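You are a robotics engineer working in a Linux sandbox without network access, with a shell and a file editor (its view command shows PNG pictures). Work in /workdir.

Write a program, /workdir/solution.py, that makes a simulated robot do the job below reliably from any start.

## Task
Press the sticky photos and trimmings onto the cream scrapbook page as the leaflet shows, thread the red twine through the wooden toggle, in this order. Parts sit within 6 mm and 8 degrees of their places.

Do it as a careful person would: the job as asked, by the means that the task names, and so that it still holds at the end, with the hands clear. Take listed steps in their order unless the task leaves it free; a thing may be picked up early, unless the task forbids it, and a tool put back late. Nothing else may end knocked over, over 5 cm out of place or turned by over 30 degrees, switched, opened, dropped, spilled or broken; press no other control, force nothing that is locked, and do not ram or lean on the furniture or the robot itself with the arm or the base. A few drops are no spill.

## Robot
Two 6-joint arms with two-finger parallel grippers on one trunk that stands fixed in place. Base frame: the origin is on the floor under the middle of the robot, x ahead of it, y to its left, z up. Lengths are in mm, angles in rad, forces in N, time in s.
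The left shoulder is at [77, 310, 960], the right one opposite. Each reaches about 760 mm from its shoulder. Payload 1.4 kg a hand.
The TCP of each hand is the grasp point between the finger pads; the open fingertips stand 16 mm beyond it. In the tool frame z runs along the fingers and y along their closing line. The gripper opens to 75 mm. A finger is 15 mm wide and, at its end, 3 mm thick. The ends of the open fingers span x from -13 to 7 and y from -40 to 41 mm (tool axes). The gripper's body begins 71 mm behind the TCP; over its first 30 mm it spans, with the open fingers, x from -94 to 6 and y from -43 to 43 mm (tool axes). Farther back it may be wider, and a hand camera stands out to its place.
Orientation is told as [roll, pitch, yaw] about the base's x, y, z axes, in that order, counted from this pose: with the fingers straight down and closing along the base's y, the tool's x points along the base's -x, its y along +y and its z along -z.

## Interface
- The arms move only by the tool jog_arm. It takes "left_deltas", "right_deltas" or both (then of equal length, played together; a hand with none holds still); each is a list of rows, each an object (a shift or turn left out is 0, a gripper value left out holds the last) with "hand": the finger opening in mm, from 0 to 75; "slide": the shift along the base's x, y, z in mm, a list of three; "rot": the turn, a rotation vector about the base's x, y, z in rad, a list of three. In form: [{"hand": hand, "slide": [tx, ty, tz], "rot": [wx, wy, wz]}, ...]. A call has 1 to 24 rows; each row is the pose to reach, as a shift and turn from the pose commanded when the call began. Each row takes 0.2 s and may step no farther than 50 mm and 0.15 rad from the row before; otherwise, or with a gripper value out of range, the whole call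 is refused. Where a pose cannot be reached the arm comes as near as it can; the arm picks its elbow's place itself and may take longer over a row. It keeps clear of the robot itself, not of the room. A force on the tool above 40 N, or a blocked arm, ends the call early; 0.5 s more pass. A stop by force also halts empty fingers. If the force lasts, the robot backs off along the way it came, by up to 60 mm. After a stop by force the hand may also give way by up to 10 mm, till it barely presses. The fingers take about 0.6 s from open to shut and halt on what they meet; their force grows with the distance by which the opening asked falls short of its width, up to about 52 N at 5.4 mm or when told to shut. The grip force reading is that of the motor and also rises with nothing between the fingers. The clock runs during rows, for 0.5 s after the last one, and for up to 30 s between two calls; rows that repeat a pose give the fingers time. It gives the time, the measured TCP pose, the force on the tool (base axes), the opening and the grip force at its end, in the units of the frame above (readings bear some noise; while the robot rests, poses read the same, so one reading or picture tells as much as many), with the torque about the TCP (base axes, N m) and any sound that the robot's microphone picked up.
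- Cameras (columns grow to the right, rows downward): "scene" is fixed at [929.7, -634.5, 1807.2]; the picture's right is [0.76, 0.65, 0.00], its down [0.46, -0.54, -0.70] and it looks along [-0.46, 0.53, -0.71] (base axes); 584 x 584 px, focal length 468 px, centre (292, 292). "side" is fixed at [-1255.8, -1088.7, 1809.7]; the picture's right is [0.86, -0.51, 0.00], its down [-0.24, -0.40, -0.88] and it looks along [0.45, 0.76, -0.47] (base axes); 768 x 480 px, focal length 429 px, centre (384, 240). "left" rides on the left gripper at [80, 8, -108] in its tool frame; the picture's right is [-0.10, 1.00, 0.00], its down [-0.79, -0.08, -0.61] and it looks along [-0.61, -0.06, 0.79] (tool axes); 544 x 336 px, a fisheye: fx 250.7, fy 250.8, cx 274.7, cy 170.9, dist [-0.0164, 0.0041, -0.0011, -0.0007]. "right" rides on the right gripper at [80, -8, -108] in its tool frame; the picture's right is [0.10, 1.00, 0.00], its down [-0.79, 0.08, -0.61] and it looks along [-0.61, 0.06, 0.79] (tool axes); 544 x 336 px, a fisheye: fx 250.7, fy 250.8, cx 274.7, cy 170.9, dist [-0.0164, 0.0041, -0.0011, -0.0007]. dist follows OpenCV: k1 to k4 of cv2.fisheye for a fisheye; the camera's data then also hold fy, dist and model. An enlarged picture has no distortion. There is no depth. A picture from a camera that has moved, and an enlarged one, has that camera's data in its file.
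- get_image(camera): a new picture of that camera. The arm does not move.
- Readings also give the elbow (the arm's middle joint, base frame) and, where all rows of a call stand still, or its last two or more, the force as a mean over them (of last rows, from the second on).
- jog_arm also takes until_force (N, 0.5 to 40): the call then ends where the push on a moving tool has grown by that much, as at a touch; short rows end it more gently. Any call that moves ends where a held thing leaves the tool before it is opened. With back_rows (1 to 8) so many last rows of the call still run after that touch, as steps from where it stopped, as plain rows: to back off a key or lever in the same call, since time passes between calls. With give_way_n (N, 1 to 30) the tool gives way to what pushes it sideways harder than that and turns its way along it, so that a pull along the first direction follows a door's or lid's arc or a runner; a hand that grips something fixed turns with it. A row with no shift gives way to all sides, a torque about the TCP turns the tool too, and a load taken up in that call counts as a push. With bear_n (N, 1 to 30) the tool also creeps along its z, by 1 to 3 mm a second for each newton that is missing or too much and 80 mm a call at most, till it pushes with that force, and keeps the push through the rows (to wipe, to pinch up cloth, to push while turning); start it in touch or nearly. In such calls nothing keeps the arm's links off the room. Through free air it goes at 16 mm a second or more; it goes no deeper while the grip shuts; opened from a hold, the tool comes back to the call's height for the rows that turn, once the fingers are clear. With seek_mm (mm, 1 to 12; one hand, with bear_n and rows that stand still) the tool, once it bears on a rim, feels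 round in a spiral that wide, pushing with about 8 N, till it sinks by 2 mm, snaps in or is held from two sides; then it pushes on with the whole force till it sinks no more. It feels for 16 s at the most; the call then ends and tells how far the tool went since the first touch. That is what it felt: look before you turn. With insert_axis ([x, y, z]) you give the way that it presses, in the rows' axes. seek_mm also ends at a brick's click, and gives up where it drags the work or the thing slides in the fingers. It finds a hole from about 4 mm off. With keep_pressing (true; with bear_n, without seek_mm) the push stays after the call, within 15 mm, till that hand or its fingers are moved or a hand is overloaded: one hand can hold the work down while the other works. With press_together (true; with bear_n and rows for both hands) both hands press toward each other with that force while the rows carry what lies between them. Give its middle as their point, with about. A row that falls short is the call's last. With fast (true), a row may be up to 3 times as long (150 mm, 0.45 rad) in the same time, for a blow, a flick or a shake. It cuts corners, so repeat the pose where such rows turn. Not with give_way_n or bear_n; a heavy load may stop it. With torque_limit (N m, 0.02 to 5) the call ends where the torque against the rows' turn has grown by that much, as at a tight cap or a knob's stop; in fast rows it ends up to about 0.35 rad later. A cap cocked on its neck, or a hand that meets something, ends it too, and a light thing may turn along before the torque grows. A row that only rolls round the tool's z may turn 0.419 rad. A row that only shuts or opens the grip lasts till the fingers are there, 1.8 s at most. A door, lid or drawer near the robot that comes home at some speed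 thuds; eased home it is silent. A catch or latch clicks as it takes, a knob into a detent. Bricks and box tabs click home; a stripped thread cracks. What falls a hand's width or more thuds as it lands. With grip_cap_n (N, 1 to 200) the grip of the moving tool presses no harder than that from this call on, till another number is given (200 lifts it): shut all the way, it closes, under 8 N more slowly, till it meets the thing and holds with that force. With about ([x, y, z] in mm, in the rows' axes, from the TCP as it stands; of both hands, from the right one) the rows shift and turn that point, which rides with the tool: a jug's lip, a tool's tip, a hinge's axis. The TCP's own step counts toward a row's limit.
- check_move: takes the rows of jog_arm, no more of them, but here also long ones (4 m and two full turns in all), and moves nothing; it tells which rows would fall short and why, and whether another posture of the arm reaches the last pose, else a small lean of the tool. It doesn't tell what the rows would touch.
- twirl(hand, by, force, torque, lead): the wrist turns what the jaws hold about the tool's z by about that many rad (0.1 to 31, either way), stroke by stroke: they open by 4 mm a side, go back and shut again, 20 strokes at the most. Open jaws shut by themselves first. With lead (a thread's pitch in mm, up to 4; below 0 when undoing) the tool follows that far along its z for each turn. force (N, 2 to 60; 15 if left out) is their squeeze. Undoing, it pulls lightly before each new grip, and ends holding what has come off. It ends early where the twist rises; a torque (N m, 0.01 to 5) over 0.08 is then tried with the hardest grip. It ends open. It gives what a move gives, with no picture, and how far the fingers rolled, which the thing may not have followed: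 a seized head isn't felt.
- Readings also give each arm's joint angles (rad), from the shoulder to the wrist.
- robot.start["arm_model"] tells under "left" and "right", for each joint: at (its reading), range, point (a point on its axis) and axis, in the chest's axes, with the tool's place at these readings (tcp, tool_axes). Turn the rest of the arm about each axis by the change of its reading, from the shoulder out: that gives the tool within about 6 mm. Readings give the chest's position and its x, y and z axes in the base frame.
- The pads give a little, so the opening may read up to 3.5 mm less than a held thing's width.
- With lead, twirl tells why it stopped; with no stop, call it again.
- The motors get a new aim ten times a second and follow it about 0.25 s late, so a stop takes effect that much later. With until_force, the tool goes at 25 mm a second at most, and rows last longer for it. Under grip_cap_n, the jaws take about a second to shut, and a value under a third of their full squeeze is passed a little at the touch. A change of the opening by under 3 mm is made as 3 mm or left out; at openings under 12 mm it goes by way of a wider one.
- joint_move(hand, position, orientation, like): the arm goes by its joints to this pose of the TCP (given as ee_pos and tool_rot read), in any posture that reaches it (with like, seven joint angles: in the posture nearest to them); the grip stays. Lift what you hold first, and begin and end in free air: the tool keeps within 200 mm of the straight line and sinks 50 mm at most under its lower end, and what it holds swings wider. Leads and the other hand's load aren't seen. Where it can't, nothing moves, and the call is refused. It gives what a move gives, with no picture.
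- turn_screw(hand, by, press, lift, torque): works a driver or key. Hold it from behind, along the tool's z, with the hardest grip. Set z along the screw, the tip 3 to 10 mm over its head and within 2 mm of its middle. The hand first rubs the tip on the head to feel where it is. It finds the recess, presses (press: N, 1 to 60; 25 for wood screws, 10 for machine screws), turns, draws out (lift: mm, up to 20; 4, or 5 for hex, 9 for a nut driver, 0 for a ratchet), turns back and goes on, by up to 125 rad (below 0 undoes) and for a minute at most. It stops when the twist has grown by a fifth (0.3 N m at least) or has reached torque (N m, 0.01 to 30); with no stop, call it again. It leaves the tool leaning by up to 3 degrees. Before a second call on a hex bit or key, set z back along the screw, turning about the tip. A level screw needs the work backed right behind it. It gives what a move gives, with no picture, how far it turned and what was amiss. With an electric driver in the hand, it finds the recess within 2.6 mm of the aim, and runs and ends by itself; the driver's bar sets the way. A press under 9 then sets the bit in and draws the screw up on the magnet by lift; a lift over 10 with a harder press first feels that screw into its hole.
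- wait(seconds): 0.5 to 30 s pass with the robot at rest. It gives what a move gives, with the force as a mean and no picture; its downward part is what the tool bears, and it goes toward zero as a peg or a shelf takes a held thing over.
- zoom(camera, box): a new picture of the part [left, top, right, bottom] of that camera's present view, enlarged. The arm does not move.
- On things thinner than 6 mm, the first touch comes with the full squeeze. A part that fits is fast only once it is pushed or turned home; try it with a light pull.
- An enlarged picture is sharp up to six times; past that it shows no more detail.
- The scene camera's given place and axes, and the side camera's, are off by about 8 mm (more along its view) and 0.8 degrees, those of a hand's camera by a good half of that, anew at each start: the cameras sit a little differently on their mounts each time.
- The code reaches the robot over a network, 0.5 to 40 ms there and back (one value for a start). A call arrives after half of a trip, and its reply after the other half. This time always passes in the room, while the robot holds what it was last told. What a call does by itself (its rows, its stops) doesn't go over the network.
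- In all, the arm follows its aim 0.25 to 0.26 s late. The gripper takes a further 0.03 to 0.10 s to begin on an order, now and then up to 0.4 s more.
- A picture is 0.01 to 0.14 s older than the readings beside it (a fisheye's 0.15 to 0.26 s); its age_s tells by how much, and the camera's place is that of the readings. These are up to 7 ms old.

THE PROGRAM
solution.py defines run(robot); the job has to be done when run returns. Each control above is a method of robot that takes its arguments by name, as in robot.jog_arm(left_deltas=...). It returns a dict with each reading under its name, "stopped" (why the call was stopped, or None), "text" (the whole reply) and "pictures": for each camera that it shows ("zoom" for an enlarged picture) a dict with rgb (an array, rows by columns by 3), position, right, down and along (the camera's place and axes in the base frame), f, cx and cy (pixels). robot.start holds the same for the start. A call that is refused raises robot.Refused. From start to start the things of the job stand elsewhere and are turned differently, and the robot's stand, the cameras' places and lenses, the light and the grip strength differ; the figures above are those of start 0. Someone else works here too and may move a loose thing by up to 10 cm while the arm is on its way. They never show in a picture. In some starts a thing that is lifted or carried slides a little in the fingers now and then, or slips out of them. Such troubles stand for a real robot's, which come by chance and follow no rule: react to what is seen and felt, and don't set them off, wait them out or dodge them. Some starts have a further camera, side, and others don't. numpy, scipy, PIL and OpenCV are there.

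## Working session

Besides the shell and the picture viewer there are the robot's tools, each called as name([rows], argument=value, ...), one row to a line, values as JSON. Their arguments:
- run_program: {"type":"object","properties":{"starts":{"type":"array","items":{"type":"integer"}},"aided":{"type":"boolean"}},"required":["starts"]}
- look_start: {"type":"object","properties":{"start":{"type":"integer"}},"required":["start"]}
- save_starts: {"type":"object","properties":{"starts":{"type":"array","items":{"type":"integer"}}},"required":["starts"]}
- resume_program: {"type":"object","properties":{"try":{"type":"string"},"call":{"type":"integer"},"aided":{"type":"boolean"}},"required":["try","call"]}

Start 0 reads:
t: 0.0
left_ee_pos: [268.3, 455.4, 963.9]
left_tool_rot: [0.009, 0.009, 0.003]
left_wrist_force: [-0.5, 0.3, -0.6]
left_torque: [-0.01, 0.02, 0.0]
left_gripper_width: 75.0
left_grip_force: 0.0
left_joint angles: [-0.545, 0.098, 0.0, 1.787, 1.258, 1.583, -0.541]
left_elbow: [98.9, 324.1, 1223.1]
right_ee_pos: [256.8, -471.6, 963.6]
right_tool_rot: [-0.013, 0.004, -0.005]
right_wrist_force: [0.5, 0.3, -0.3]
right_torque: [-0.03, 0.04, 0.01]
right_gripper_width: 75.0
right_grip_force: 0.1
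right_joint angles: [-0.614, 0.087, 0.0, 1.799, 1.25, 1.583, -0.609]
right_elbow: [95.0, -325.1, 1222.9]
chest position: [-0.1, 0.0, 959.8]
chest axes: [[1.0, 0.0004, 0.0], [-0.0004, 1.0, 0.0], [0.0, 0.0, 1.0]]
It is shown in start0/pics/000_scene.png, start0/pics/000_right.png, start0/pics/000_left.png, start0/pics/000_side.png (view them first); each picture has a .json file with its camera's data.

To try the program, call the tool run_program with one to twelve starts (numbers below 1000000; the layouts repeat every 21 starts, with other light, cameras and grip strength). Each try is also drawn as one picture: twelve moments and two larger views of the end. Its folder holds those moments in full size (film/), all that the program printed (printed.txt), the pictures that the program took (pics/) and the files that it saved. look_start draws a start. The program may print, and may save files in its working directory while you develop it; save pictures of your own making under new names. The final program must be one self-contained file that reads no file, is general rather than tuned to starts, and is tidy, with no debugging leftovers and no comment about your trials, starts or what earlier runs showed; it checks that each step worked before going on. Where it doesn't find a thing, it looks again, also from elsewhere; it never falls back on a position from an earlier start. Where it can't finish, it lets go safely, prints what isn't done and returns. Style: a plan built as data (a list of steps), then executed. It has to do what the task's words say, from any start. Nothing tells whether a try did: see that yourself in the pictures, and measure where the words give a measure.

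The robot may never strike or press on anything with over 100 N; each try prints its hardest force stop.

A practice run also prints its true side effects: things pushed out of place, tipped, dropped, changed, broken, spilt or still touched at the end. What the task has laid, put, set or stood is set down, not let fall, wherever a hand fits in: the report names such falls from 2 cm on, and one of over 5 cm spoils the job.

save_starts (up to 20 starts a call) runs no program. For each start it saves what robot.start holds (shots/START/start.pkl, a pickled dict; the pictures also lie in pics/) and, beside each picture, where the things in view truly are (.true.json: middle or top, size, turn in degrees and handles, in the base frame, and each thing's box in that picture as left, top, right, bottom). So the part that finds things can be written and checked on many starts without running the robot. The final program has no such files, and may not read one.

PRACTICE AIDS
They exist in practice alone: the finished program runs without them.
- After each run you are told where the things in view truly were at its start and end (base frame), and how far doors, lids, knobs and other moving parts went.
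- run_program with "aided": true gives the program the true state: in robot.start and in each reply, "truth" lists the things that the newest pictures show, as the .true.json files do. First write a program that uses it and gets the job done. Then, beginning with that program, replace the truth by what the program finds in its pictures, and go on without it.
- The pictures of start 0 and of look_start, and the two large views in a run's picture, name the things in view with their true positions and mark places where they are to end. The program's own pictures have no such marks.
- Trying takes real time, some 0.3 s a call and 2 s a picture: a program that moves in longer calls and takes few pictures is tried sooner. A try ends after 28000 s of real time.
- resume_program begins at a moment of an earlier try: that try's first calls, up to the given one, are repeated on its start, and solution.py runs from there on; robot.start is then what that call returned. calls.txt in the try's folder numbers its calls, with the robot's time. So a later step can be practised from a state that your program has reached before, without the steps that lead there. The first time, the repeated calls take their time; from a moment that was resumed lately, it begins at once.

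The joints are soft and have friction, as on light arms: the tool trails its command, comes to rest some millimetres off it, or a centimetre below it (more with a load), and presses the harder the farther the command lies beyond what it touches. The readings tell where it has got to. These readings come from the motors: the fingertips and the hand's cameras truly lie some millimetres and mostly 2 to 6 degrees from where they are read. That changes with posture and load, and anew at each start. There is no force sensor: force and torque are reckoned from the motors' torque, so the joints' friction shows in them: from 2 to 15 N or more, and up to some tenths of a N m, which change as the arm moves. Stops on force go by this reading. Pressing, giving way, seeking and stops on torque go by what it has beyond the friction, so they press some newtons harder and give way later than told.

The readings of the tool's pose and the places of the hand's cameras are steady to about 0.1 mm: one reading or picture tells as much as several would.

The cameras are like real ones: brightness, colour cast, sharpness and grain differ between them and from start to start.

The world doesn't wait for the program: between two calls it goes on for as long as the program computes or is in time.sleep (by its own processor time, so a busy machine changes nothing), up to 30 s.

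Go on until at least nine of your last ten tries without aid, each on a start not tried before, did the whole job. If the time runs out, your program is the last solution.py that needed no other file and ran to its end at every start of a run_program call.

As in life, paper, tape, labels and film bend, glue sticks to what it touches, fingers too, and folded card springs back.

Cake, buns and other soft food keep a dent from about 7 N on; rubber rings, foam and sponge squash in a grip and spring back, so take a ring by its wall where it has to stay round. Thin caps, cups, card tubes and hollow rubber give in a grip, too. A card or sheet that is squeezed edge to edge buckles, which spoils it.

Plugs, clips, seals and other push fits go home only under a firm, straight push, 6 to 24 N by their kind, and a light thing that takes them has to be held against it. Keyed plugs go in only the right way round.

```bash
cd /workdir; ls -laR . | head -60; cat start0/pics/*.json | head -150
```

```text
.:
total 16
drwxr-xr-x  4 agent agent 4096 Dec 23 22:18 .
drwxr-xr-x 22 root  root  4096 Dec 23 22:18 ..
drwxr-xr-x  2 agent agent 4096 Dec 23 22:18 pics
drwxr-xr-x  3 agent agent 4096 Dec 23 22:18 start0

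./pics:
total 8
drwxr-xr-x 2 agent agent 4096 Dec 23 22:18 .
drwxr-xr-x 4 agent agent 4096 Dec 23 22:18 ..

./start0:
total 12
drwxr-xr-x 3 agent agent 4096 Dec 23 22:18 .
drwxr-xr-x 4 agent agent 4096 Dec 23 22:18 ..
drwxr-xr-x 2 agent agent 4096 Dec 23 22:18 pics

./start0/pics:
total 1636
drwxr-xr-x 2 agent agent   4096 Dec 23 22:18 .
drwxr-xr-x 3 agent agent   4096 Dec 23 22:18 ..
-rw-r--r-- 1 agent agent    275 Jan  1  1970 000_left.json
-rw-r--r-- 1 agent agent 255081 Jan  1  1970 000_left.png
-rw-r--r-- 1 agent agent    276 Jan  1  1970 000_right.json
-rw-r--r-- 1 agent agent 296785 Jan  1  1970 000_right.png
-rw-r--r-- 1 agent agent    194 Jan  1  1970 000_scene.json
-rw-r--r-- 1 agent agent 525030 Jan  1  1970 000_scene.png
-rw-r--r-- 1 agent agent    199 Jan  1  1970 000_side.json
-rw-r--r-- 1 agent agent 561367 Jan  1  1970 000_side.png
{"position": [190.1, 463.0, 1072.6], "right": [0.0927, 0.9957, 0.0089], "down": [0.7934, -0.0792, 0.6036], "along": [0.6017, -0.0489, -0.7972], "f": 250.7, "cx": 274.7, "cy": 170.9, "fy": 250.8, "dist": [-0.0164, 0.0041, -0.0011, -0.0007], "model": "fisheye", "age_s": 0.222}{"position": [176.8, -477.5, 1071.5], "right": [-0.0936, 0.9956, -0.0116], "down": [0.7901, 0.0814, 0.6077], "along": [0.6059, 0.0478, -0.7941], "f": 250.7, "cx": 274.7, "cy": 170.9, "fy": 250.8, "dist": [-0.0164, 0.0041, -0.0011, -0.0007], "model": "fisheye", "age_s": 0.186}{"position": [929.7, -634.5, 1807.2], "right": [0.7613, 0.6484, 0.0], "down": [0.462, -0.5423, -0.7018], "along": [-0.455, 0.5342, -0.7124], "f": 468.2, "cx": 292.0, "cy": 292.0, "age_s": 0.101}{"position": [-1255.8, -1088.7, 1809.7], "right": [0.8628, -0.5055, 0.0], "down": [-0.2366, -0.4038, -0.8837], "along": [0.4467, 0.7625, -0.468], "f": 429.0, "cx": 384.0, "cy": 240.0, "age_s": 0.118}
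```

View /workdir/start0/pics/000_scene.png

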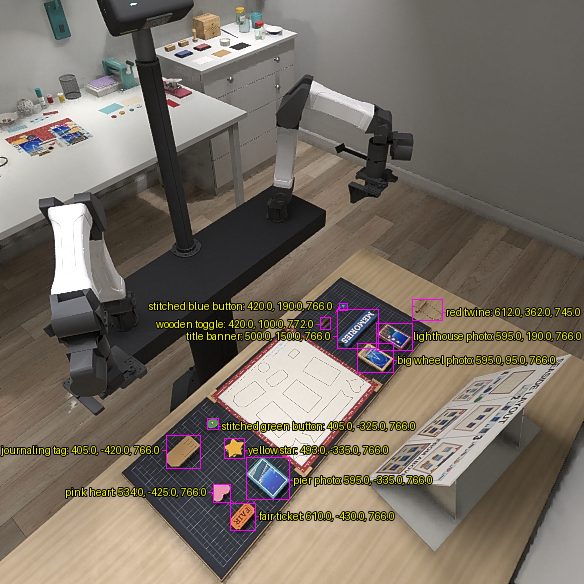

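View /workdir/start0/pics/000_right.png

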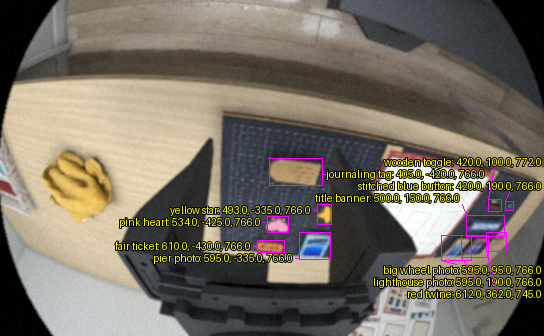

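View /workdir/start0/pics/000_left.png

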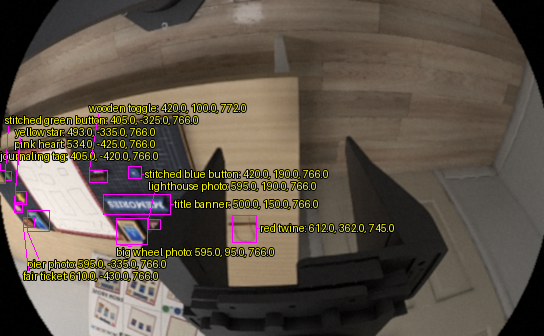

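View /workdir/start0/pics/000_side.png

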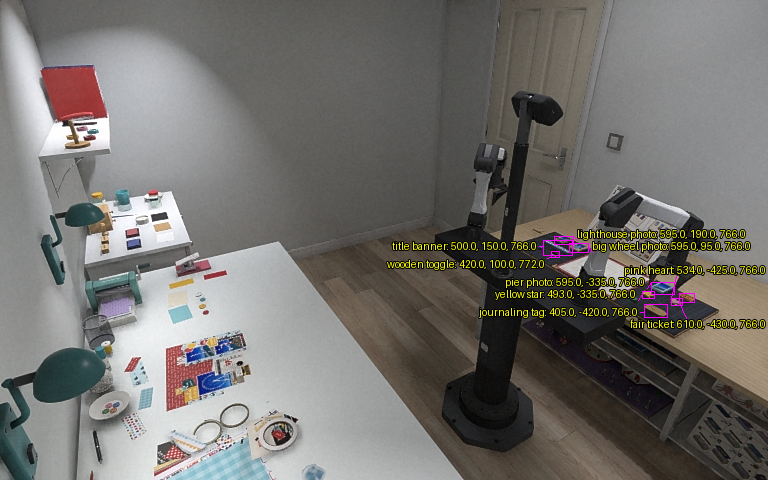

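save_starts(starts=[0,1,2,3,4,5,6,7,8,9,10,11,12,13,14,15,16,17,18,19])

```text
shots/0: start.pkl, pics/000_scene.true.json, pics/000_right.true.json, pics/000_left.true.json, pics/000_side.true.json
shots/1: start.pkl, pics/000_scene.true.json, pics/000_right.true.json, pics/000_left.true.json, pics/000_side.true.json
shots/2: start.pkl, pics/000_scene.true.json, pics/000_right.true.json, pics/000_left.true.json, pics/000_side.true.json
shots/3: start.pkl, pics/000_scene.true.json, pics/000_right.true.json, pics/000_left.true.json, pics/000_side.true.json
shots/4: start.pkl, pics/000_scene.true.json, pics/000_right.true.json, pics/000_left.true.json, pics/000_side.true.json
shots/5: start.pkl, pics/000_scene.true.json, pics/000_right.true.json, pics/000_left.true.json, pics/000_side.true.json
shots/6: start.pkl, pics/000_scene.true.json, pics/000_right.true.json, pics/000_left.true.json, pics/000_side.true.json
shots/7: start.pkl, pics/000_scene.true.json, pics/000_right.true.json, pics/000_left.true.json, pics/000_side.true.json
shots/8: start.pkl, pics/000_scene.true.json, pics/000_right.true.json, pics/000_left.true.json, pics/000_side.true.json
shots/9: start.pkl, pics/000_scene.true.json, pics/000_right.true.json, pics/000_left.true.json, pics/000_side.true.json
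shots/10: start.pkl, pics/000_scene.true.json, pics/000_right.true.json, pics/000_left.true.json, pics/000_side.true.json
shots/11: start.pkl, pics/000_scene.true.json, pics/000_right.true.json, pics/000_left.true.json, pics/000_side.true.json
shots/12: start.pkl, pics/000_scene.true.json, pics/000_right.true.json, pics/000_left.true.json, pics/000_side.true.json
shots/13: start.pkl, pics/000_scene.true.json, pics/000_right.true.json, pics/000_left.true.json, pics/000_side.true.json
shots/14: start.pkl, pics/000_scene.true.json, pics/000_right.true.json, pics/000_left.true.json, pics/000_side.true.json
shots/15: start.pkl, pics/000_scene.true.json, pics/000_right.true.json, pics/000_left.true.json, pics/000_side.true.json
shots/16: start.pkl, pics/000_scene.true.json, pics/000_right.true.json, pics/000_left.true.json, pics/000_side.true.json
shots/17: start.pkl, pics/000_scene.true.json, pics/000_right.true.json, pics/000_left.true.json, pics/000_side.true.json
shots/18: start.pkl, pics/000_scene.true.json, pics/000_right.true.json, pics/000_left.true.json, pics/000_side.true.json
shots/19: start.pkl, pics/000_scene.true.json, pics/000_right.true.json, pics/000_left.true.json, pics/000_side.true.json
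```

look_start(start=1)

```text
t: 0.0
left_ee_pos: [281.0, 432.2, 997.2]
left_tool_rot: [0.009, 0.009, 0.003]
left_wrist_force: [0.4, -0.4, 0.5]
left_torque: [-0.01, 0.0, -0.03]
left_gripper_width: 74.9
left_grip_force: 0.1
left_joint angles: [-0.457, 0.096, 0.0, 1.658, 1.393, 1.581, -0.454]
left_elbow: [101.1, 319.9, 1223.0]
right_ee_pos: [341.9, -192.6, 965.9]
right_tool_rot: [0.005, 0.01, 0.003]
right_wrist_force: [-0.3, 0.3, 0.9]
right_torque: [-0.04, -0.08, -0.02]
right_gripper_width: 74.9
right_grip_force: 0.1
right_joint angles: [0.314, 0.281, 0.0, 1.562, 1.307, 1.562, 0.311]
right_elbow: [148.9, -271.0, 1213.9]
chest position: [0.2, -0.0, 960.2]
chest axes: [[1.0, 0.0, 0.0], [0.0, 1.0, 0.0], [0.0, 0.0, 1.0]]
pictures: runs/002_start1/pics/000_scene.png, runs/002_start1/pics/000_right.png, runs/002_start1/pics/000_left.png, runs/002_start1/pics/000_side.png
```

```bash
cd /workdir; ls -R shots/0 runs; cat shots/0/pics/000_scene.true.json; python3 -c "
import pickle
d=pickle.load(open('shots/0/start.pkl','rb'))
for k,v in d.items():
    if k=='pictures':
        for c,p in v.items(): print(c,{a:(b if a!='rgb' else b.shape) for a,b in p.items()})
    else: print(k,repr(v))
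"; nproc; free -g; python3 --version; pip list 2>/dev/null
```

```text
runs:
002_start1

runs/002_start1:
pics

runs/002_start1/pics:
000_left.json
000_left.png
000_right.json
000_right.png
000_scene.json
000_scene.png
000_side.json
000_side.png

shots/0:
pics
start.pkl

shots/0/pics:
000_left.json
000_left.png
000_left.true.json
000_right.json
000_right.png
000_right.true.json
000_scene.json
000_scene.png
000_scene.true.json
000_side.json
000_side.png
000_side.true.json
{"time_s": 0.0, "things": [{"name": "big wheel photo", "centre": [595.0, 95.0, 766.0], "size": [54.0, 82.0, 7.0], "yaw": -90.0, "tilt": 0, "foot_top_z": [762.0, 769.0], "box": [357, 343, 393, 372]}, {"name": "pier photo", "centre": [595.0, -335.0, 766.0], "size": [54.0, 82.0, 7.0], "yaw": -90.0, "tilt": 0, "foot_top_z": [762.0, 769.0], "box": [246, 457, 289, 499]}, {"name": "lighthouse photo", "centre": [595.0, 190.0, 766.0], "size": [54.0, 82.0, 7.0], "yaw": -90.0, "tilt": 0, "foot_top_z": [762.0, 769.0], "box": [376, 323, 412, 350]}, {"name": "title banner", "centre": [500.0, 150.0, 766.0], "size": [156.0, 34.0, 7.0], "yaw": -90.0, "tilt": 0, "foot_top_z": [762.0, 769.0], "box": [337, 309, 378, 348]}, {"name": "journaling tag", "centre": [405.0, -420.0, 766.0], "size": [76.0, 42.0, 7.0], "yaw": -90.0, "tilt": 0, "foot_top_z": [762.0, 769.0], "box": [166, 435, 200, 468]}, {"name": "fair ticket", "centre": [610.0, -430.0, 766.0], "size": [54.0, 28.0, 7.0], "yaw": -90.0, "tilt": 0, "foot_top_z": [762.0, 769.0], "box": [230, 503, 255, 530]}, {"name": "pink heart", "centre": [534.0, -425.0, 766.0], "size": [42.0, 38.0, 7.0], "yaw": -90.0, "tilt": 0, "foot_top_z": [762.0, 769.0], "box": [213, 484, 230, 502]}, {"name": "yellow star", "centre": [493.0, -335.0, 766.0], "size": [48.0, 45.0, 7.0], "yaw": -90.0,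 "tilt": 0, "foot_top_z": [762.0, 769.0], "box": [224, 438, 244, 458]}, {"name": "stitched green button", "centre": [405.0, -325.0, 766.0], "size": [28.0, 28.0, 8.0], "yaw": -90.0, "tilt": 0, "foot_top_z": [762.0, 770.0], "box": [207, 418, 218, 429]}, {"name": "stitched blue button", "centre": [420.0, 190.0, 766.0], "size": [24.0, 24.0, 8.0], "yaw": -90.0, "tilt": 0, "foot_top_z": [762.0, 770.0], "box": [339, 303, 347, 310]}, {"name": "wooden toggle", "centre": [420.0, 100.0, 772.0], "size": [40.0, 16.0, 20.0], "yaw": -90.0, "tilt": 0, "foot_top_z": [762.0, 782.0], "box": [320, 317, 330, 329]}, {"name": "red twine", "centre": [612.0, 362.0, 745.0], "corners": [[561.0, 379.0, 741.0], [561.0, 345.0, 741.0], [652.0, 349.0, 741.0], [652.0, 376.0, 741.0]], "top_z": 751.0, "box": [412, 299, 442, 320]}]}stopped None
text 't: 0.0\nleft_ee_pos: [268.3, 455.4, 963.9]\nleft_tool_rot: [0.009, 0.009, 0.003]\nleft_wrist_force: [-0.5, 0.3, -0.6]\nleft_torque: [-0.01, 0.02, 0.0]\nleft_gripper_width: 75.0\nleft_grip_force: 0.0\nleft_joint angles: [-0.545, 0.098, 0.0, 1.787, 1.258, 1.583, -0.541]\nleft_elbow: [98.9, 324.1, 1223.1]\nright_ee_pos: [256.8, -471.6, 963.6]\nright_tool_rot: [-0.013, 0.004, -0.005]\nright_wrist_force: [0.5, 0.3, -0.3]\nright_torque: [-0.03, 0.04, 0.01]\nright_gripper_width: 75.0\nright_grip_force: 0.1\nright_joint angles: [-0.614, 0.087, 0.0, 1.799, 1.25, 1.583, -0.609]\nright_elbow: [95.0, -325.1, 1222.9]\nchest position: [-0.1, 0.0, 959.8]\nchest axes: [[1.0, 0.0004, 0.0], [-0.0004, 1.0, 0.0], [0.0, 0.0, 1.0]]'
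t 0.0
left_ee_pos [268.3, 455.4, 963.9]
left_tool_rot [0.009, 0.009, 0.003]
left_wrist_force [-0.5, 0.3, -0.6]
left_torque [-0.01, 0.02, 0.0]
left_gripper_width 75.0
left_grip_force 0.0
left_joint angles [-0.545, 0.098, 0.0, 1.787, 1.258, 1.583, -0.541]
left_elbow [98.9, 324.1, 1223.1]
right_ee_pos [256.8, -471.6, 963.6]
right_tool_rot [-0.013, 0.004, -0.005]
right_wrist_force [0.5, 0.3, -0.3]
right_torque [-0.03, 0.04, 0.01]
right_gripper_width 75.0
right_grip_force 0.1
right_joint angles [-0.614, 0.087, 0.0, 1.799, 1.25, 1.583, -0.609]
right_elbow [95.0, -325.1, 1222.9]
chest position [-0.1, 0.0, 959.8]
chest axes [[1.0, 0.0004, 0.0], [-0.0004, 1.0, 0.0], [0.0, 0.0, 1.0]]
scene {'position': array([ 929.7, -634.5, 1807.2]), 'right': array([0.7613, 0.6484, 0.    ]), 'down': array([ 0.462 , -0.5423, -0.7018]), 'along': array([-0.455 ,  0.5342, -0.7124]), 'f': 468.2, 'cx': 292.0, 'cy': 292.0, 'age_s': 0.101, 'rgb': (584, 584, 3)}
right {'position': array([ 176.8, -477.5, 1071.5]), 'right': array([-0.0936,  0.9956, -0.0116]), 'down': array([0.7901, 0.0814, 0.6077]), 'along': array([ 0.6059,  0.0478, -0.7941]), 'f': 250.7, 'cx': 274.7, 'cy': 170.9, 'fy': 250.8, 'dist': array([-0.0164,  0.0041, -0.0011, -0.0007]), 'model': 'fisheye', 'age_s': 0.186, 'rgb': (336, 544, 3)}
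left {'position': array([ 190.1,  463. , 1072.6]), 'right': array([0.0927, 0.9957, 0.0089]), 'down': array([ 0.7934, -0.0792,  0.6036]), 'along': array([ 0.6017, -0.0489, -0.7972]), 'f': 250.7, 'cx': 274.7, 'cy': 170.9, 'fy': 250.8, 'dist': array([-0.0164,  0.0041, -0.0011, -0.0007]), 'model': 'fisheye', 'age_s': 0.222, 'rgb': (336, 544, 3)}
side {'position': array([-1255.8, -1088.7,  1809.7]), 'right': array([ 0.8628, -0.5055,  0.    ]), 'down': array([-0.2366, -0.4038, -0.8837]), 'along': array([ 0.4467,  0.7625, -0.468 ]), 'f': 429.0, 'cx': 384.0, 'cy': 240.0, 'age_s': 0.118, 'rgb': (480, 768, 3)}
arm_model {'left': {'at': [-0.54507, 0.09756, 0.0, 1.78792, 1.25856, 1.58319, -0.54158], 'range': [[-2.58309, 3.01942], [-1.53589, 2.05949], [0.0, 0.0], [0.03491, 3.05433], [-1.53589, 1.53589], [0.03491, 3.10669], [-2.05949, 2.05949]], 'point': [[60.0, 300.0, -40.9], [77.1, 310.3, 0.0], [77.1, 310.3, 0.0], [99.1, 323.7, 262.7], [314.2, 454.1, 244.0], [347.8, 474.5, 169.9], [313.7, 454.4, 134.7]], 'axis': [[0.0, 0.0, -1.0], [-0.5185, 0.8551, 0.0], [0.0, 0.0, 0.0], [-0.5185, 0.8551, 0.0], [-0.5185, 0.8551, 0.0], [0.8551, 0.5185, -0.0025], [0.0085, -0.0093, 0.9999]], 'slides': [False, False, False, False, False, False, False], 'tcp': [268.6, 455.4, 4.0], 'tool_axes': [[-1.0, -0.0035, 0.0085], [-0.0034, 1.0, 0.0093], [-0.0085, 0.0093, -0.9999]]}, 'right': {'at': [-0.61348, 0.08744, 0.0, 1.79943, 1.25, 1.58284, -0.6086], 'range': [[-2.58309, 3.01942], [-1.53589, 2.05949], [0.0, 0.0], [0.03491, 3.05433], [-1.53589, 1.53589], [0.03491, 3.10669], [-2.05949, 2.05949]], 'point': [[60.0, -300.0, -40.9], [76.4, -311.5, 0.0], [76.4, -311.5, 0.0], [95.2, -324.8, 263.0], [300.9, -469.6, 243.9], [333.4, -492.5, 170.0], [301.0, -470.2, 134.6]], 'axis': [[0.0, 0.0, 1.0], [0.5757, 0.8176, 0.0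], [0.0, 0.0, 0.0], [0.5757, 0.8176, 0.0], [0.5757, 0.8176, 0.0], [-0.8176, 0.5757, -0.0047], [-0.0031, -0.0126, -0.9999]], 'slides': [False, False, False, False, False, False, False], 'tcp': [256.6, -471.7, 3.7], 'tool_axes': [[-1.0, 0.0049, 0.0031], [0.0049, 0.9999, -0.0126], [-0.0031, -0.0126, -0.9999]]}}
2
               total        used        free      shared  buff/cache   available
Mem:               3           0           3           0           0           3
Swap:              0           0           0
Python 3.13.15
```

View /workdir/runs/002_start1/pics/000_scene.png

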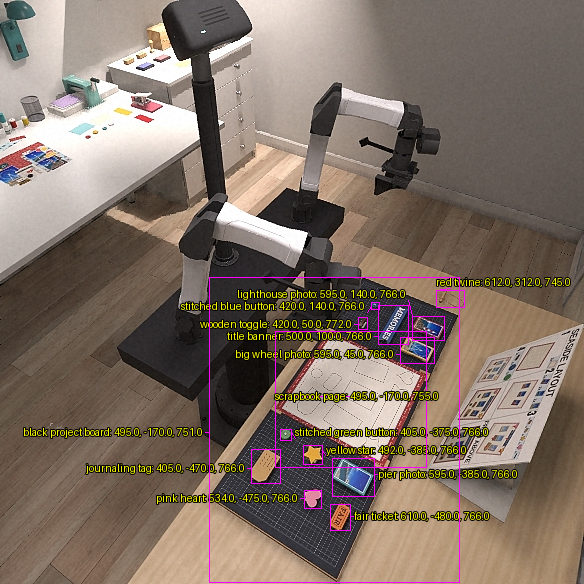

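```bash
cd /workdir; python3 -c "
import json,glob
for s in range(20):
    T={}
    for f in glob.glob(f'shots/{s}/pics/*.true.json'):
        for t in json.load(open(f))['things']: T[t['name']]=t
    print('---',s, [f.split('_')[1][:-10] for f in glob.glob(f'shots/{s}/pics/*.true.json')])
    for n,t in T.items():
        if s<4 or n in('scrapbook page','red twine','wooden toggle','title banner','pier photo'): print('  ',n,{k:v for k,v in t.items() if k not in('name','box')})
"
```

```text
--- 0 ['side', 'scene', 'right', 'left']
   big wheel photo {'centre': [595.0, 95.0, 766.0], 'size': [54.0, 82.0, 7.0], 'yaw': -90.0, 'tilt': 0, 'foot_top_z': [762.0, 769.0]}
   pier photo {'centre': [595.0, -335.0, 766.0], 'size': [54.0, 82.0, 7.0], 'yaw': -90.0, 'tilt': 0, 'foot_top_z': [762.0, 769.0]}
   lighthouse photo {'centre': [595.0, 190.0, 766.0], 'size': [54.0, 82.0, 7.0], 'yaw': -90.0, 'tilt': 0, 'foot_top_z': [762.0, 769.0]}
   title banner {'centre': [500.0, 150.0, 766.0], 'size': [156.0, 34.0, 7.0], 'yaw': -90.0, 'tilt': 0, 'foot_top_z': [762.0, 769.0]}
   journaling tag {'centre': [405.0, -420.0, 766.0], 'size': [76.0, 42.0, 7.0], 'yaw': -90.0, 'tilt': 0, 'foot_top_z': [762.0, 769.0]}
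   fair ticket {'centre': [610.0, -430.0, 766.0], 'size': [54.0, 28.0, 7.0], 'yaw': -90.0, 'tilt': 0, 'foot_top_z': [762.0, 769.0]}
   pink heart {'centre': [534.0, -425.0, 766.0], 'size': [42.0, 38.0, 7.0], 'yaw': -90.0, 'tilt': 0, 'foot_top_z': [762.0, 769.0]}
   yellow star {'centre': [493.0, -335.0, 766.0], 'size': [48.0, 45.0, 7.0], 'yaw': -90.0, 'tilt': 0, 'foot_top_z': [762.0, 769.0]}
   stitched green button {'centre': [405.0, -325.0, 766.0], 'size': [28.0, 28.0, 8.0], 'yaw': -90.0, 'tilt': 0, 'foot_top_z': [762.0, 770.0]}
   stitched blue button {'centre': [420.0, 190.0, 766.0], 'size': [24.0, 24.0, 8.0], 'yaw': -90.0, 'tilt': 0, 'foot_top_z': [762.0, 770.0]}
   wooden toggle {'centre': [420.0, 100.0, 772.0], 'size': [40.0, 16.0, 20.0], 'yaw': -90.0, 'tilt': 0, 'foot_top_z': [762.0, 782.0]}
   red twine {'centre': [612.0, 362.0, 745.0], 'corners': [[561.0, 379.0, 741.0], [561.0, 345.0, 741.0], [652.0, 349.0, 741.0], [652.0, 376.0, 741.0]], 'top_z': 751.0}
--- 1 ['side', 'scene', 'right', 'left']
   big wheel photo {'centre': [595.0, 45.0, 766.0], 'size': [54.0, 82.0, 7.0], 'yaw': -90.0, 'tilt': 0, 'foot_top_z': [762.0, 769.0]}
   pier photo {'centre': [595.0, -385.0, 766.0], 'size': [54.0, 82.0, 7.0], 'yaw': -90.0, 'tilt': 0, 'foot_top_z': [762.0, 769.0]}
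   lighthouse photo {'centre': [595.0, 140.0, 766.0], 'size': [54.0, 82.0, 7.0], 'yaw': -90.0, 'tilt': 0, 'foot_top_z': [762.0, 769.0]}
   title banner {'centre': [500.0, 100.0, 766.0], 'size': [156.0, 34.0, 7.0], 'yaw': -90.0, 'tilt': 0, 'foot_top_z': [762.0, 769.0]}
   journaling tag {'centre': [405.0, -470.0, 766.0], 'size': [76.0, 42.0, 7.0], 'yaw': -90.0, 'tilt': 0, 'foot_top_z': [762.0, 769.0]}
   fair ticket {'centre': [610.0, -480.0, 766.0], 'size': [54.0, 28.0, 7.0], 'yaw': -90.0, 'tilt': 0, 'foot_top_z': [762.0, 769.0]}
   pink heart {'centre': [534.0, -475.0, 766.0], 'size': [42.0, 38.0, 7.0], 'yaw': -90.0, 'tilt': 0, 'foot_top_z': [762.0, 769.0]}
   yellow star {'centre': [492.0, -385.0, 766.0], 'size': [48.0, 45.0, 7.0], 'yaw': -90.0, 'tilt': 0, 'foot_top_z': [762.0, 769.0]}
   stitched green button {'centre': [405.0, -375.0, 766.0], 'size': [28.0, 28.0, 8.0], 'yaw': -90.0, 'tilt': 0, 'foot_top_z': [762.0, 770.0]}
   stitched blue button {'centre': [420.0, 140.0, 766.0], 'size': [24.0, 24.0, 8.0], 'yaw': -90.0, 'tilt': 0, 'foot_top_z': [762.0, 770.0]}
   wooden toggle {'centre': [420.0, 50.0, 772.0], 'size': [40.0, 16.0, 20.0], 'yaw': -90.0, 'tilt': 0, 'foot_top_z': [762.0, 782.0]}
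   red twine {'centre': [612.0, 312.0, 745.0], 'corners': [[561.0, 329.0, 741.0], [561.0, 295.0, 741.0], [652.0, 299.0, 741.0], [652.0, 325.0, 741.0]], 'top_z': 751.0}
   scrapbook page {'centre': [495.0, -170.0, 755.0], 'size': [305.0, 305.0, 2.0], 'yaw': -90.0, 'tilt': 0, 'foot_top_z': [754.0, 756.0]}
   black project board {'centre': [495.0, -170.0, 751.0], 'size': [840.0, 330.0, 22.0], 'yaw': -90.0, 'tilt': 0, 'foot_top_z': [740.0, 762.0]}
--- 2 ['side', 'scene', 'right', 'left']
   big wheel photo {'centre': [545.0, 95.0, 766.0], 'size': [54.0, 82.0, 7.0], 'yaw': -90.0, 'tilt': 0, 'foot_top_z': [762.0, 769.0]}
   pier photo {'centre': [545.0, -335.0, 766.0], 'size': [54.0, 82.0, 7.0], 'yaw': -90.0, 'tilt': 0, 'foot_top_z': [762.0, 769.0]}
   lighthouse photo {'centre': [545.0, 190.0, 766.0], 'size': [54.0, 82.0, 7.0], 'yaw': -90.0, 'tilt': 0, 'foot_top_z': [762.0, 769.0]}
   title banner {'centre': [450.0, 150.0, 766.0], 'size': [156.0, 34.0, 7.0], 'yaw': -90.0, 'tilt': 0, 'foot_top_z': [762.0, 769.0]}
   journaling tag {'centre': [355.0, -420.0, 766.0], 'size': [76.0, 42.0, 7.0], 'yaw': -90.0, 'tilt': 0, 'foot_top_z': [762.0, 769.0]}
   fair ticket {'centre': [560.0, -430.0, 766.0], 'size': [54.0, 28.0, 7.0], 'yaw': -90.0, 'tilt': 0, 'foot_top_z': [762.0, 769.0]}
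   pink heart {'centre': [484.0, -425.0, 766.0], 'size': [42.0, 38.0, 7.0], 'yaw': -90.0, 'tilt': 0, 'foot_top_z': [762.0, 769.0]}
   yellow star {'centre': [442.0, -335.0, 766.0], 'size': [48.0, 45.0, 7.0], 'yaw': -90.0, 'tilt': 0, 'foot_top_z': [762.0, 769.0]}
   stitched green button {'centre': [355.0, -325.0, 766.0], 'size': [28.0, 28.0, 8.0], 'yaw': -90.0, 'tilt': 0, 'foot_top_z': [762.0, 770.0]}
   stitched blue button {'centre': [370.0, 190.0, 766.0], 'size': [24.0, 24.0, 8.0], 'yaw': -90.0, 'tilt': 0, 'foot_top_z': [762.0, 770.0]}
   wooden toggle {'centre': [370.0, 100.0, 772.0], 'size': [40.0, 16.0, 20.0], 'yaw': -90.0, 'tilt': 0, 'foot_top_z': [762.0, 782.0]}
   red twine {'centre': [562.0, 362.0, 745.0], 'corners': [[511.0, 379.0, 741.0], [511.0, 345.0, 741.0], [602.0, 349.0, 741.0], [602.0, 375.0, 741.0]], 'top_z': 751.0}
   scrapbook page {'centre': [445.0, -120.0, 755.0], 'size': [305.0, 305.0, 2.0], 'yaw': -90.0, 'tilt': 0, 'foot_top_z': [754.0, 756.0]}
   black project board {'centre': [445.0, -120.0, 751.0], 'size': [840.0, 330.0, 22.0], 'yaw': -90.0, 'tilt': 0, 'foot_top_z': [740.0, 762.0]}
--- 3 ['side', 'scene', 'right', 'left']
   big wheel photo {'centre': [595.0, 45.0, 766.0], 'size': [54.0, 82.0, 7.0], 'yaw': -90.0, 'tilt': 0, 'foot_top_z': [762.0, 769.0]}
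   pier photo {'centre': [595.0, -385.0, 766.0], 'size': [54.0, 82.0, 7.0], 'yaw': -90.0, 'tilt': 0, 'foot_top_z': [762.0, 769.0]}
   lighthouse photo {'centre': [595.0, 140.0, 766.0], 'size': [54.0, 82.0, 7.0], 'yaw': -90.0, 'tilt': 0, 'foot_top_z': [762.0, 769.0]}
   title banner {'centre': [500.0, 100.0, 766.0], 'size': [156.0, 34.0, 7.0], 'yaw': -90.0, 'tilt': 0, 'foot_top_z': [762.0, 769.0]}
   journaling tag {'centre': [405.0, -470.0, 766.0], 'size': [76.0, 42.0, 7.0], 'yaw': -90.0, 'tilt': 0, 'foot_top_z': [762.0, 769.0]}
   fair ticket {'centre': [610.0, -480.0, 766.0], 'size': [54.0, 28.0, 7.0], 'yaw': -90.0, 'tilt': 0, 'foot_top_z': [762.0, 769.0]}
   pink heart {'centre': [534.0, -475.0, 766.0], 'size': [42.0, 38.0, 7.0], 'yaw': -90.0, 'tilt': 0, 'foot_top_z': [762.0, 769.0]}
   yellow star {'centre': [492.0, -385.0, 766.0], 'size': [48.0, 45.0, 7.0], 'yaw': -90.0, 'tilt': 0, 'foot_top_z': [762.0, 769.0]}
   stitched green button {'centre': [405.0, -375.0, 766.0], 'size': [28.0, 28.0, 8.0], 'yaw': -90.0, 'tilt': 0, 'foot_top_z': [762.0, 770.0]}
   stitched blue button {'centre': [420.0, 140.0, 766.0], 'size': [24.0, 24.0, 8.0], 'yaw': -90.0, 'tilt': 0, 'foot_top_z': [762.0, 770.0]}
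   wooden toggle {'centre': [420.0, 50.0, 772.0], 'size': [40.0, 16.0, 20.0], 'yaw': -90.0, 'tilt': 0, 'foot_top_z': [762.0, 782.0]}
   red twine {'centre': [612.0, 312.0, 745.0], 'corners': [[561.0, 329.0, 741.0], [561.0, 295.0, 741.0], [652.0, 299.0, 741.0], [652.0, 325.0, 741.0]], 'top_z': 751.0}
   scrapbook page {'centre': [495.0, -170.0, 755.0], 'size': [305.0, 305.0, 2.0], 'yaw': -90.0, 'tilt': 0, 'foot_top_z': [754.0, 756.0]}
   black project board {'centre': [495.0, -170.0, 751.0], 'size': [840.0, 330.0, 22.0], 'yaw': -90.0, 'tilt': 0, 'foot_top_z': [740.0, 762.0]}
--- 4 ['side', 'scene', 'right', 'left']
   pier photo {'centre': [595.0, -335.0, 766.0], 'size': [54.0, 82.0, 7.0], 'yaw': -90.0, 'tilt': 0, 'foot_top_z': [762.0, 769.0]}
   title banner {'centre': [500.0, 150.0, 766.0], 'size': [156.0, 34.0, 7.0], 'yaw': -90.0, 'tilt': 0, 'foot_top_z': [762.0, 769.0]}
   wooden toggle {'centre': [420.0, 100.0, 772.0], 'size': [40.0, 16.0, 20.0], 'yaw': -90.0, 'tilt': 0, 'foot_top_z': [762.0, 782.0]}
   red twine {'centre': [612.0, 362.0, 745.0], 'corners': [[561.0, 379.0, 741.0], [561.0, 345.0, 741.0], [652.0, 349.0, 741.0], [652.0, 375.0, 741.0]], 'top_z': 751.0}
   scrapbook page {'centre': [495.0, -120.0, 755.0], 'size': [305.0, 305.0, 2.0], 'yaw': -90.0, 'tilt': 0, 'foot_top_z': [754.0, 756.0]}
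--- 5 ['side', 'scene', 'right', 'left']
   pier photo {'centre': [545.0, -285.0, 766.0], 'size': [54.0, 82.0, 7.0], 'yaw': -90.0, 'tilt': 0, 'foot_top_z': [762.0, 769.0]}
   title banner {'centre': [450.0, 200.0, 766.0], 'size': [156.0, 34.0, 7.0], 'yaw': -90.0, 'tilt': 0, 'foot_top_z': [762.0, 769.0]}
   wooden toggle {'centre': [370.0, 150.0, 772.0], 'size': [40.0, 16.0, 20.0], 'yaw': -90.0, 'tilt': 0, 'foot_top_z': [762.0, 782.0]}
   red twine {'centre': [562.0, 412.0, 745.0], 'corners': [[511.0, 429.0, 741.0], [511.0, 395.0, 741.0], [602.0, 399.0, 741.0], [602.0, 425.0, 741.0]], 'top_z': 751.0}
   scrapbook page {'centre': [445.0, -70.0, 755.0], 'size': [305.0, 305.0, 2.0], 'yaw': -90.0, 'tilt': 0, 'foot_top_z': [754.0, 756.0]}
--- 6 ['side', 'scene', 'right', 'left']
   pier photo {'centre': [545.0, -435.0, 766.0], 'size': [54.0, 82.0, 7.0], 'yaw': -90.0, 'tilt': 0, 'foot_top_z': [762.0, 769.0]}
   title banner {'centre': [450.0, 50.0, 766.0], 'size': [156.0, 34.0, 7.0], 'yaw': -90.0, 'tilt': 0, 'foot_top_z': [762.0, 769.0]}
   wooden toggle {'centre': [370.0, 0.0, 772.0], 'size': [40.0, 16.0, 20.0], 'yaw': -90.0, 'tilt': 0, 'foot_top_z': [762.0, 782.0]}
   red twine {'centre': [562.0, 262.0, 745.0], 'corners': [[511.0, 279.0, 741.0], [511.0, 245.0, 741.0], [602.0, 249.0, 741.0], [602.0, 275.0, 741.0]], 'top_z': 751.0}
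   scrapbook page {'centre': [445.0, -220.0, 755.0], 'size': [305.0, 305.0, 2.0], 'yaw': -90.0, 'tilt': 0, 'foot_top_z': [754.0, 756.0]}
--- 7 ['side', 'scene', 'right', 'left']
   pier photo {'centre': [495.0, -435.0, 766.0], 'size': [54.0, 82.0, 7.0], 'yaw': -90.0, 'tilt': 0, 'foot_top_z': [762.0, 769.0]}
   title banner {'centre': [400.0, 50.0, 766.0], 'size': [156.0, 34.0, 7.0], 'yaw': -90.0, 'tilt': 0, 'foot_top_z': [762.0, 769.0]}
   wooden toggle {'centre': [320.0, 0.0, 772.0], 'size': [40.0, 16.0, 20.0], 'yaw': -90.0, 'tilt': 0, 'foot_top_z': [762.0, 782.0]}
   red twine {'centre': [512.0, 262.0, 745.0], 'corners': [[461.0, 279.0, 741.0], [461.0, 245.0, 741.0], [552.0, 249.0, 741.0], [552.0, 276.0, 741.0]], 'top_z': 751.0}
   scrapbook page {'centre': [395.0, -220.0, 755.0], 'size': [305.0, 305.0, 2.0], 'yaw': -90.0, 'tilt': 0, 'foot_top_z': [754.0, 756.0]}
--- 8 ['side', 'scene', 'right', 'left']
   pier photo {'centre': [545.0, -285.0, 766.0], 'size': [54.0, 82.0, 7.0], 'yaw': -90.0, 'tilt': 0, 'foot_top_z': [762.0, 769.0]}
   title banner {'centre': [450.0, 200.0, 766.0], 'size': [156.0, 34.0, 7.0], 'yaw': -90.0, 'tilt': 0, 'foot_top_z': [762.0, 769.0]}
   wooden toggle {'centre': [370.0, 150.0, 772.0], 'size': [40.0, 16.0, 20.0], 'yaw': -90.0, 'tilt': 0, 'foot_top_z': [762.0, 782.0]}
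   red twine {'centre': [562.0, 412.0, 745.0], 'corners': [[511.0, 429.0, 741.0], [511.0, 395.0, 741.0], [602.0, 399.0, 741.0], [602.0, 426.0, 741.0]], 'top_z': 751.0}
--- 9 ['side', 'scene', 'right', 'left']
   pier photo {'centre': [545.0, -285.0, 766.0], 'size': [54.0, 82.0, 7.0], 'yaw': -90.0, 'tilt': 0, 'foot_top_z': [762.0, 769.0]}
   title banner {'centre': [450.0, 200.0, 766.0], 'size': [156.0, 34.0, 7.0], 'yaw': -90.0, 'tilt': 0, 'foot_top_z': [762.0, 769.0]}
   wooden toggle {'centre': [370.0, 150.0, 772.0], 'size': [40.0, 16.0, 20.0], 'yaw': -90.0, 'tilt': 0, 'foot_top_z': [762.0, 782.0]}
   red twine {'centre': [562.0, 412.0, 745.0], 'corners': [[511.0, 429.0, 741.0], [511.0, 395.0, 741.0], [602.0, 399.0, 741.0], [602.0, 425.0, 741.0]], 'top_z': 751.0}
   scrapbook page {'centre': [445.0, -70.0, 755.0], 'size': [305.0, 305.0, 2.0], 'yaw': -90.0, 'tilt': 0, 'foot_top_z': [754.0, 756.0]}
--- 10 ['side', 'scene', 'right', 'left']
   pier photo {'centre': [545.0, -285.0, 766.0], 'size': [54.0, 82.0, 7.0], 'yaw': -90.0, 'tilt': 0, 'foot_top_z': [762.0, 769.0]}
   title banner {'centre': [450.0, 200.0, 766.0], 'size': [156.0, 34.0, 7.0], 'yaw': -90.0, 'tilt': 0, 'foot_top_z': [762.0, 769.0]}
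   wooden toggle {'centre': [370.0, 150.0, 772.0], 'size': [40.0, 16.0, 20.0], 'yaw': -90.0, 'tilt': 0, 'foot_top_z': [762.0, 782.0]}
   red twine {'centre': [562.0, 412.0, 745.0], 'corners': [[511.0, 429.0, 741.0], [511.0, 395.0, 741.0], [602.0, 399.0, 741.0], [602.0, 425.0, 741.0]], 'top_z': 751.0}
   scrapbook page {'centre': [445.0, -70.0, 755.0], 'size': [305.0, 305.0, 2.0], 'yaw': -90.0, 'tilt': 0, 'foot_top_z': [754.0, 756.0]}
--- 11 ['side', 'scene', 'right', 'left']
   pier photo {'centre': [595.0, -335.0, 766.0], 'size': [54.0, 82.0, 7.0], 'yaw': -90.0, 'tilt': 0, 'foot_top_z': [762.0, 769.0]}
   title banner {'centre': [500.0, 150.0, 766.0], 'size': [156.0, 34.0, 7.0], 'yaw': -90.0, 'tilt': 0, 'foot_top_z': [762.0, 769.0]}
   wooden toggle {'centre': [420.0, 100.0, 772.0], 'size': [40.0, 16.0, 20.0], 'yaw': -90.0, 'tilt': 0, 'foot_top_z': [762.0, 782.0]}
   red twine {'centre': [612.0, 362.0, 745.0], 'corners': [[561.0, 379.0, 741.0], [561.0, 345.0, 741.0], [652.0, 349.0, 741.0], [652.0, 375.0, 741.0]], 'top_z': 751.0}
--- 12 ['side', 'scene', 'right', 'left']
   pier photo {'centre': [595.0, -385.0, 766.0], 'size': [54.0, 82.0, 7.0], 'yaw': -90.0, 'tilt': 0, 'foot_top_z': [762.0, 769.0]}
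   title banner {'centre': [500.0, 100.0, 766.0], 'size': [156.0, 34.0, 7.0], 'yaw': -90.0, 'tilt': 0, 'foot_top_z': [762.0, 769.0]}
   wooden toggle {'centre': [420.0, 50.0, 772.0], 'size': [40.0, 16.0, 20.0], 'yaw': -90.0, 'tilt': 0, 'foot_top_z': [762.0, 782.0]}
   red twine {'centre': [612.0, 312.0, 745.0], 'corners': [[561.0, 329.0, 741.0], [561.0, 295.0, 741.0], [652.0, 299.0, 741.0], [652.0, 325.0, 741.0]], 'top_z': 751.0}
   scrapbook page {'centre': [495.0, -170.0, 755.0], 'size': [305.0, 305.0, 2.0], 'yaw': -90.0, 'tilt': 0, 'foot_top_z': [754.0, 756.0]}
--- 13 ['side', 'scene', 'right', 'left']
   pier photo {'centre': [545.0, -285.0, 766.0], 'size': [54.0, 82.0, 7.0], 'yaw': -90.0, 'tilt': 0, 'foot_top_z': [762.0, 769.0]}
   title banner {'centre': [450.0, 200.0, 766.0], 'size': [156.0, 34.0, 7.0], 'yaw': -90.0, 'tilt': 0, 'foot_top_z': [762.0, 769.0]}
   wooden toggle {'centre': [370.0, 150.0, 772.0], 'size': [40.0, 16.0, 20.0], 'yaw': -90.0, 'tilt': 0, 'foot_top_z': [762.0, 782.0]}
   red twine {'centre': [562.0, 412.0, 745.0], 'corners': [[511.0, 429.0, 741.0], [511.0, 395.0, 741.0], [602.0, 399.0, 741.0], [602.0, 425.0, 741.0]], 'top_z': 751.0}
   scrapbook page {'centre': [445.0, -70.0, 755.0], 'size': [305.0, 305.0, 2.0], 'yaw': -90.0, 'tilt': 0, 'foot_top_z': [754.0, 756.0]}
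--- 14 ['side', 'scene', 'right', 'left']
   pier photo {'centre': [595.0, -385.0, 766.0], 'size': [54.0, 82.0, 7.0], 'yaw': -90.0, 'tilt': 0, 'foot_top_z': [762.0, 769.0]}
   title banner {'centre': [500.0, 100.0, 766.0], 'size': [156.0, 34.0, 7.0], 'yaw': -90.0, 'tilt': 0, 'foot_top_z': [762.0, 769.0]}
   wooden toggle {'centre': [420.0, 50.0, 772.0], 'size': [40.0, 16.0, 20.0], 'yaw': -90.0, 'tilt': 0, 'foot_top_z': [762.0, 782.0]}
   red twine {'centre': [612.0, 312.0, 745.0], 'corners': [[561.0, 329.0, 741.0], [561.0, 295.0, 741.0], [652.0, 299.0, 741.0], [652.0, 325.0, 741.0]], 'top_z': 751.0}
--- 15 ['side', 'scene', 'right', 'left']
   pier photo {'centre': [545.0, -235.0, 766.0], 'size': [54.0, 82.0, 7.0], 'yaw': -90.0, 'tilt': 0, 'foot_top_z': [762.0, 769.0]}
   title banner {'centre': [450.0, 250.0, 766.0], 'size': [156.0, 34.0, 7.0], 'yaw': -90.0, 'tilt': 0, 'foot_top_z': [762.0, 769.0]}
   wooden toggle {'centre': [370.0, 200.0, 772.0], 'size': [40.0, 16.0, 20.0], 'yaw': -90.0, 'tilt': 0, 'foot_top_z': [762.0, 782.0]}
   red twine {'centre': [562.0, 462.0, 745.0], 'corners': [[511.0, 479.0, 741.0], [511.0, 445.0, 741.0], [602.0, 449.0, 741.0], [602.0, 476.0, 741.0]], 'top_z': 751.0}
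   scrapbook page {'centre': [445.0, -20.0, 755.0], 'size': [305.0, 305.0, 2.0], 'yaw': -90.0, 'tilt': 0, 'foot_top_z': [754.0, 756.0]}
--- 16 ['side', 'scene', 'right', 'left']
   pier photo {'centre': [595.0, -335.0, 766.0], 'size': [54.0, 82.0, 7.0], 'yaw': -90.0, 'tilt': 0, 'foot_top_z': [762.0, 769.0]}
   title banner {'centre': [500.0, 150.0, 766.0], 'size': [156.0, 34.0, 7.0], 'yaw': -90.0, 'tilt': 0, 'foot_top_z': [762.0, 769.0]}
   wooden toggle {'centre': [420.0, 100.0, 772.0], 'size': [40.0, 16.0, 20.0], 'yaw': -90.0, 'tilt': 0, 'foot_top_z': [762.0, 782.0]}
   red twine {'centre': [612.0, 362.0, 745.0], 'corners': [[561.0, 379.0, 741.0], [561.0, 345.0, 741.0], [652.0, 349.0, 741.0], [652.0, 375.0, 741.0]], 'top_z': 751.0}
--- 17 ['side', 'scene', 'right', 'left']
   pier photo {'centre': [495.0, -335.0, 766.0], 'size': [54.0, 82.0, 7.0], 'yaw': -90.0, 'tilt': 0, 'foot_top_z': [762.0, 769.0]}
   title banner {'centre': [400.0, 150.0, 766.0], 'size': [156.0, 34.0, 7.0], 'yaw': -90.0, 'tilt': 0, 'foot_top_z': [762.0, 769.0]}
   wooden toggle {'centre': [320.0, 100.0, 772.0], 'size': [40.0, 16.0, 20.0], 'yaw': -90.0, 'tilt': 0, 'foot_top_z': [762.0, 782.0]}
   red twine {'centre': [512.0, 362.0, 745.0], 'corners': [[461.0, 379.0, 741.0], [461.0, 345.0, 741.0], [552.0, 349.0, 741.0], [552.0, 376.0, 741.0]], 'top_z': 751.0}
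   scrapbook page {'centre': [395.0, -120.0, 755.0], 'size': [305.0, 305.0, 2.0], 'yaw': -90.0, 'tilt': 0, 'foot_top_z': [754.0, 756.0]}
--- 18 ['side', 'scene', 'right', 'left']
   pier photo {'centre': [595.0, -335.0, 766.0], 'size': [54.0, 82.0, 7.0], 'yaw': -90.0, 'tilt': 0, 'foot_top_z': [762.0, 769.0]}
   title banner {'centre': [500.0, 150.0, 766.0], 'size': [156.0, 34.0, 7.0], 'yaw': -90.0, 'tilt': 0, 'foot_top_z': [762.0, 769.0]}
   wooden toggle {'centre': [420.0, 100.0, 772.0], 'size': [40.0, 16.0, 20.0], 'yaw': -90.0, 'tilt': 0, 'foot_top_z': [762.0, 782.0]}
   red twine {'centre': [612.0, 362.0, 745.0], 'corners': [[561.0, 379.0, 741.0], [561.0, 345.0, 741.0], [652.0, 349.0, 741.0], [652.0, 375.0, 741.0]], 'top_z': 751.0}
--- 19 ['side', 'scene', 'right', 'left']
   pier photo {'centre': [545.0, -385.0, 766.0], 'size': [54.0, 82.0, 7.0], 'yaw': -90.0, 'tilt': 0, 'foot_top_z': [762.0, 769.0]}
   title banner {'centre': [450.0, 100.0, 766.0], 'size': [156.0, 34.0, 7.0], 'yaw': -90.0, 'tilt': 0, 'foot_top_z': [762.0, 769.0]}
   wooden toggle {'centre': [370.0, 50.0, 772.0], 'size': [40.0, 16.0, 20.0], 'yaw': -90.0, 'tilt': 0, 'foot_top_z': [762.0, 782.0]}
   red twine {'centre': [562.0, 312.0, 745.0], 'corners': [[511.0, 329.0, 741.0], [511.0, 295.0, 741.0], [602.0, 299.0, 741.0], [602.0, 325.0, 741.0]], 'top_z': 751.0}
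   scrapbook page {'centre': [445.0, -170.0, 755.0], 'size': [305.0, 305.0, 2.0], 'yaw': -90.0, 'tilt': 0, 'foot_top_z': [754.0, 756.0]}
```

```bash
cd /workdir; python3 -c "
from PIL import Image
ims=[Image.open(f'shots/{s}/pics/000_scene.png') for s in range(20)]
for k in range(2):
    W=Image.new('RGB',(584*3,584*3))
    for i,im in enumerate(ims[k*9:k*9+9]): W.paste(im,((i%3)*584,(i//3)*584))
    W.save(f'pics/scenes{k}.png')
"; python3 -c "
import numpy, scipy, cv2, PIL; print(numpy.__version__, scipy.__version__, cv2.__version__, PIL.__version__)
try:
    import matplotlib; print('mpl')
except Exception as e: print(e)"
```

```text
2.3.5 1.16.1 4.12.0 12.3.0
No module named 'matplotlib'
```

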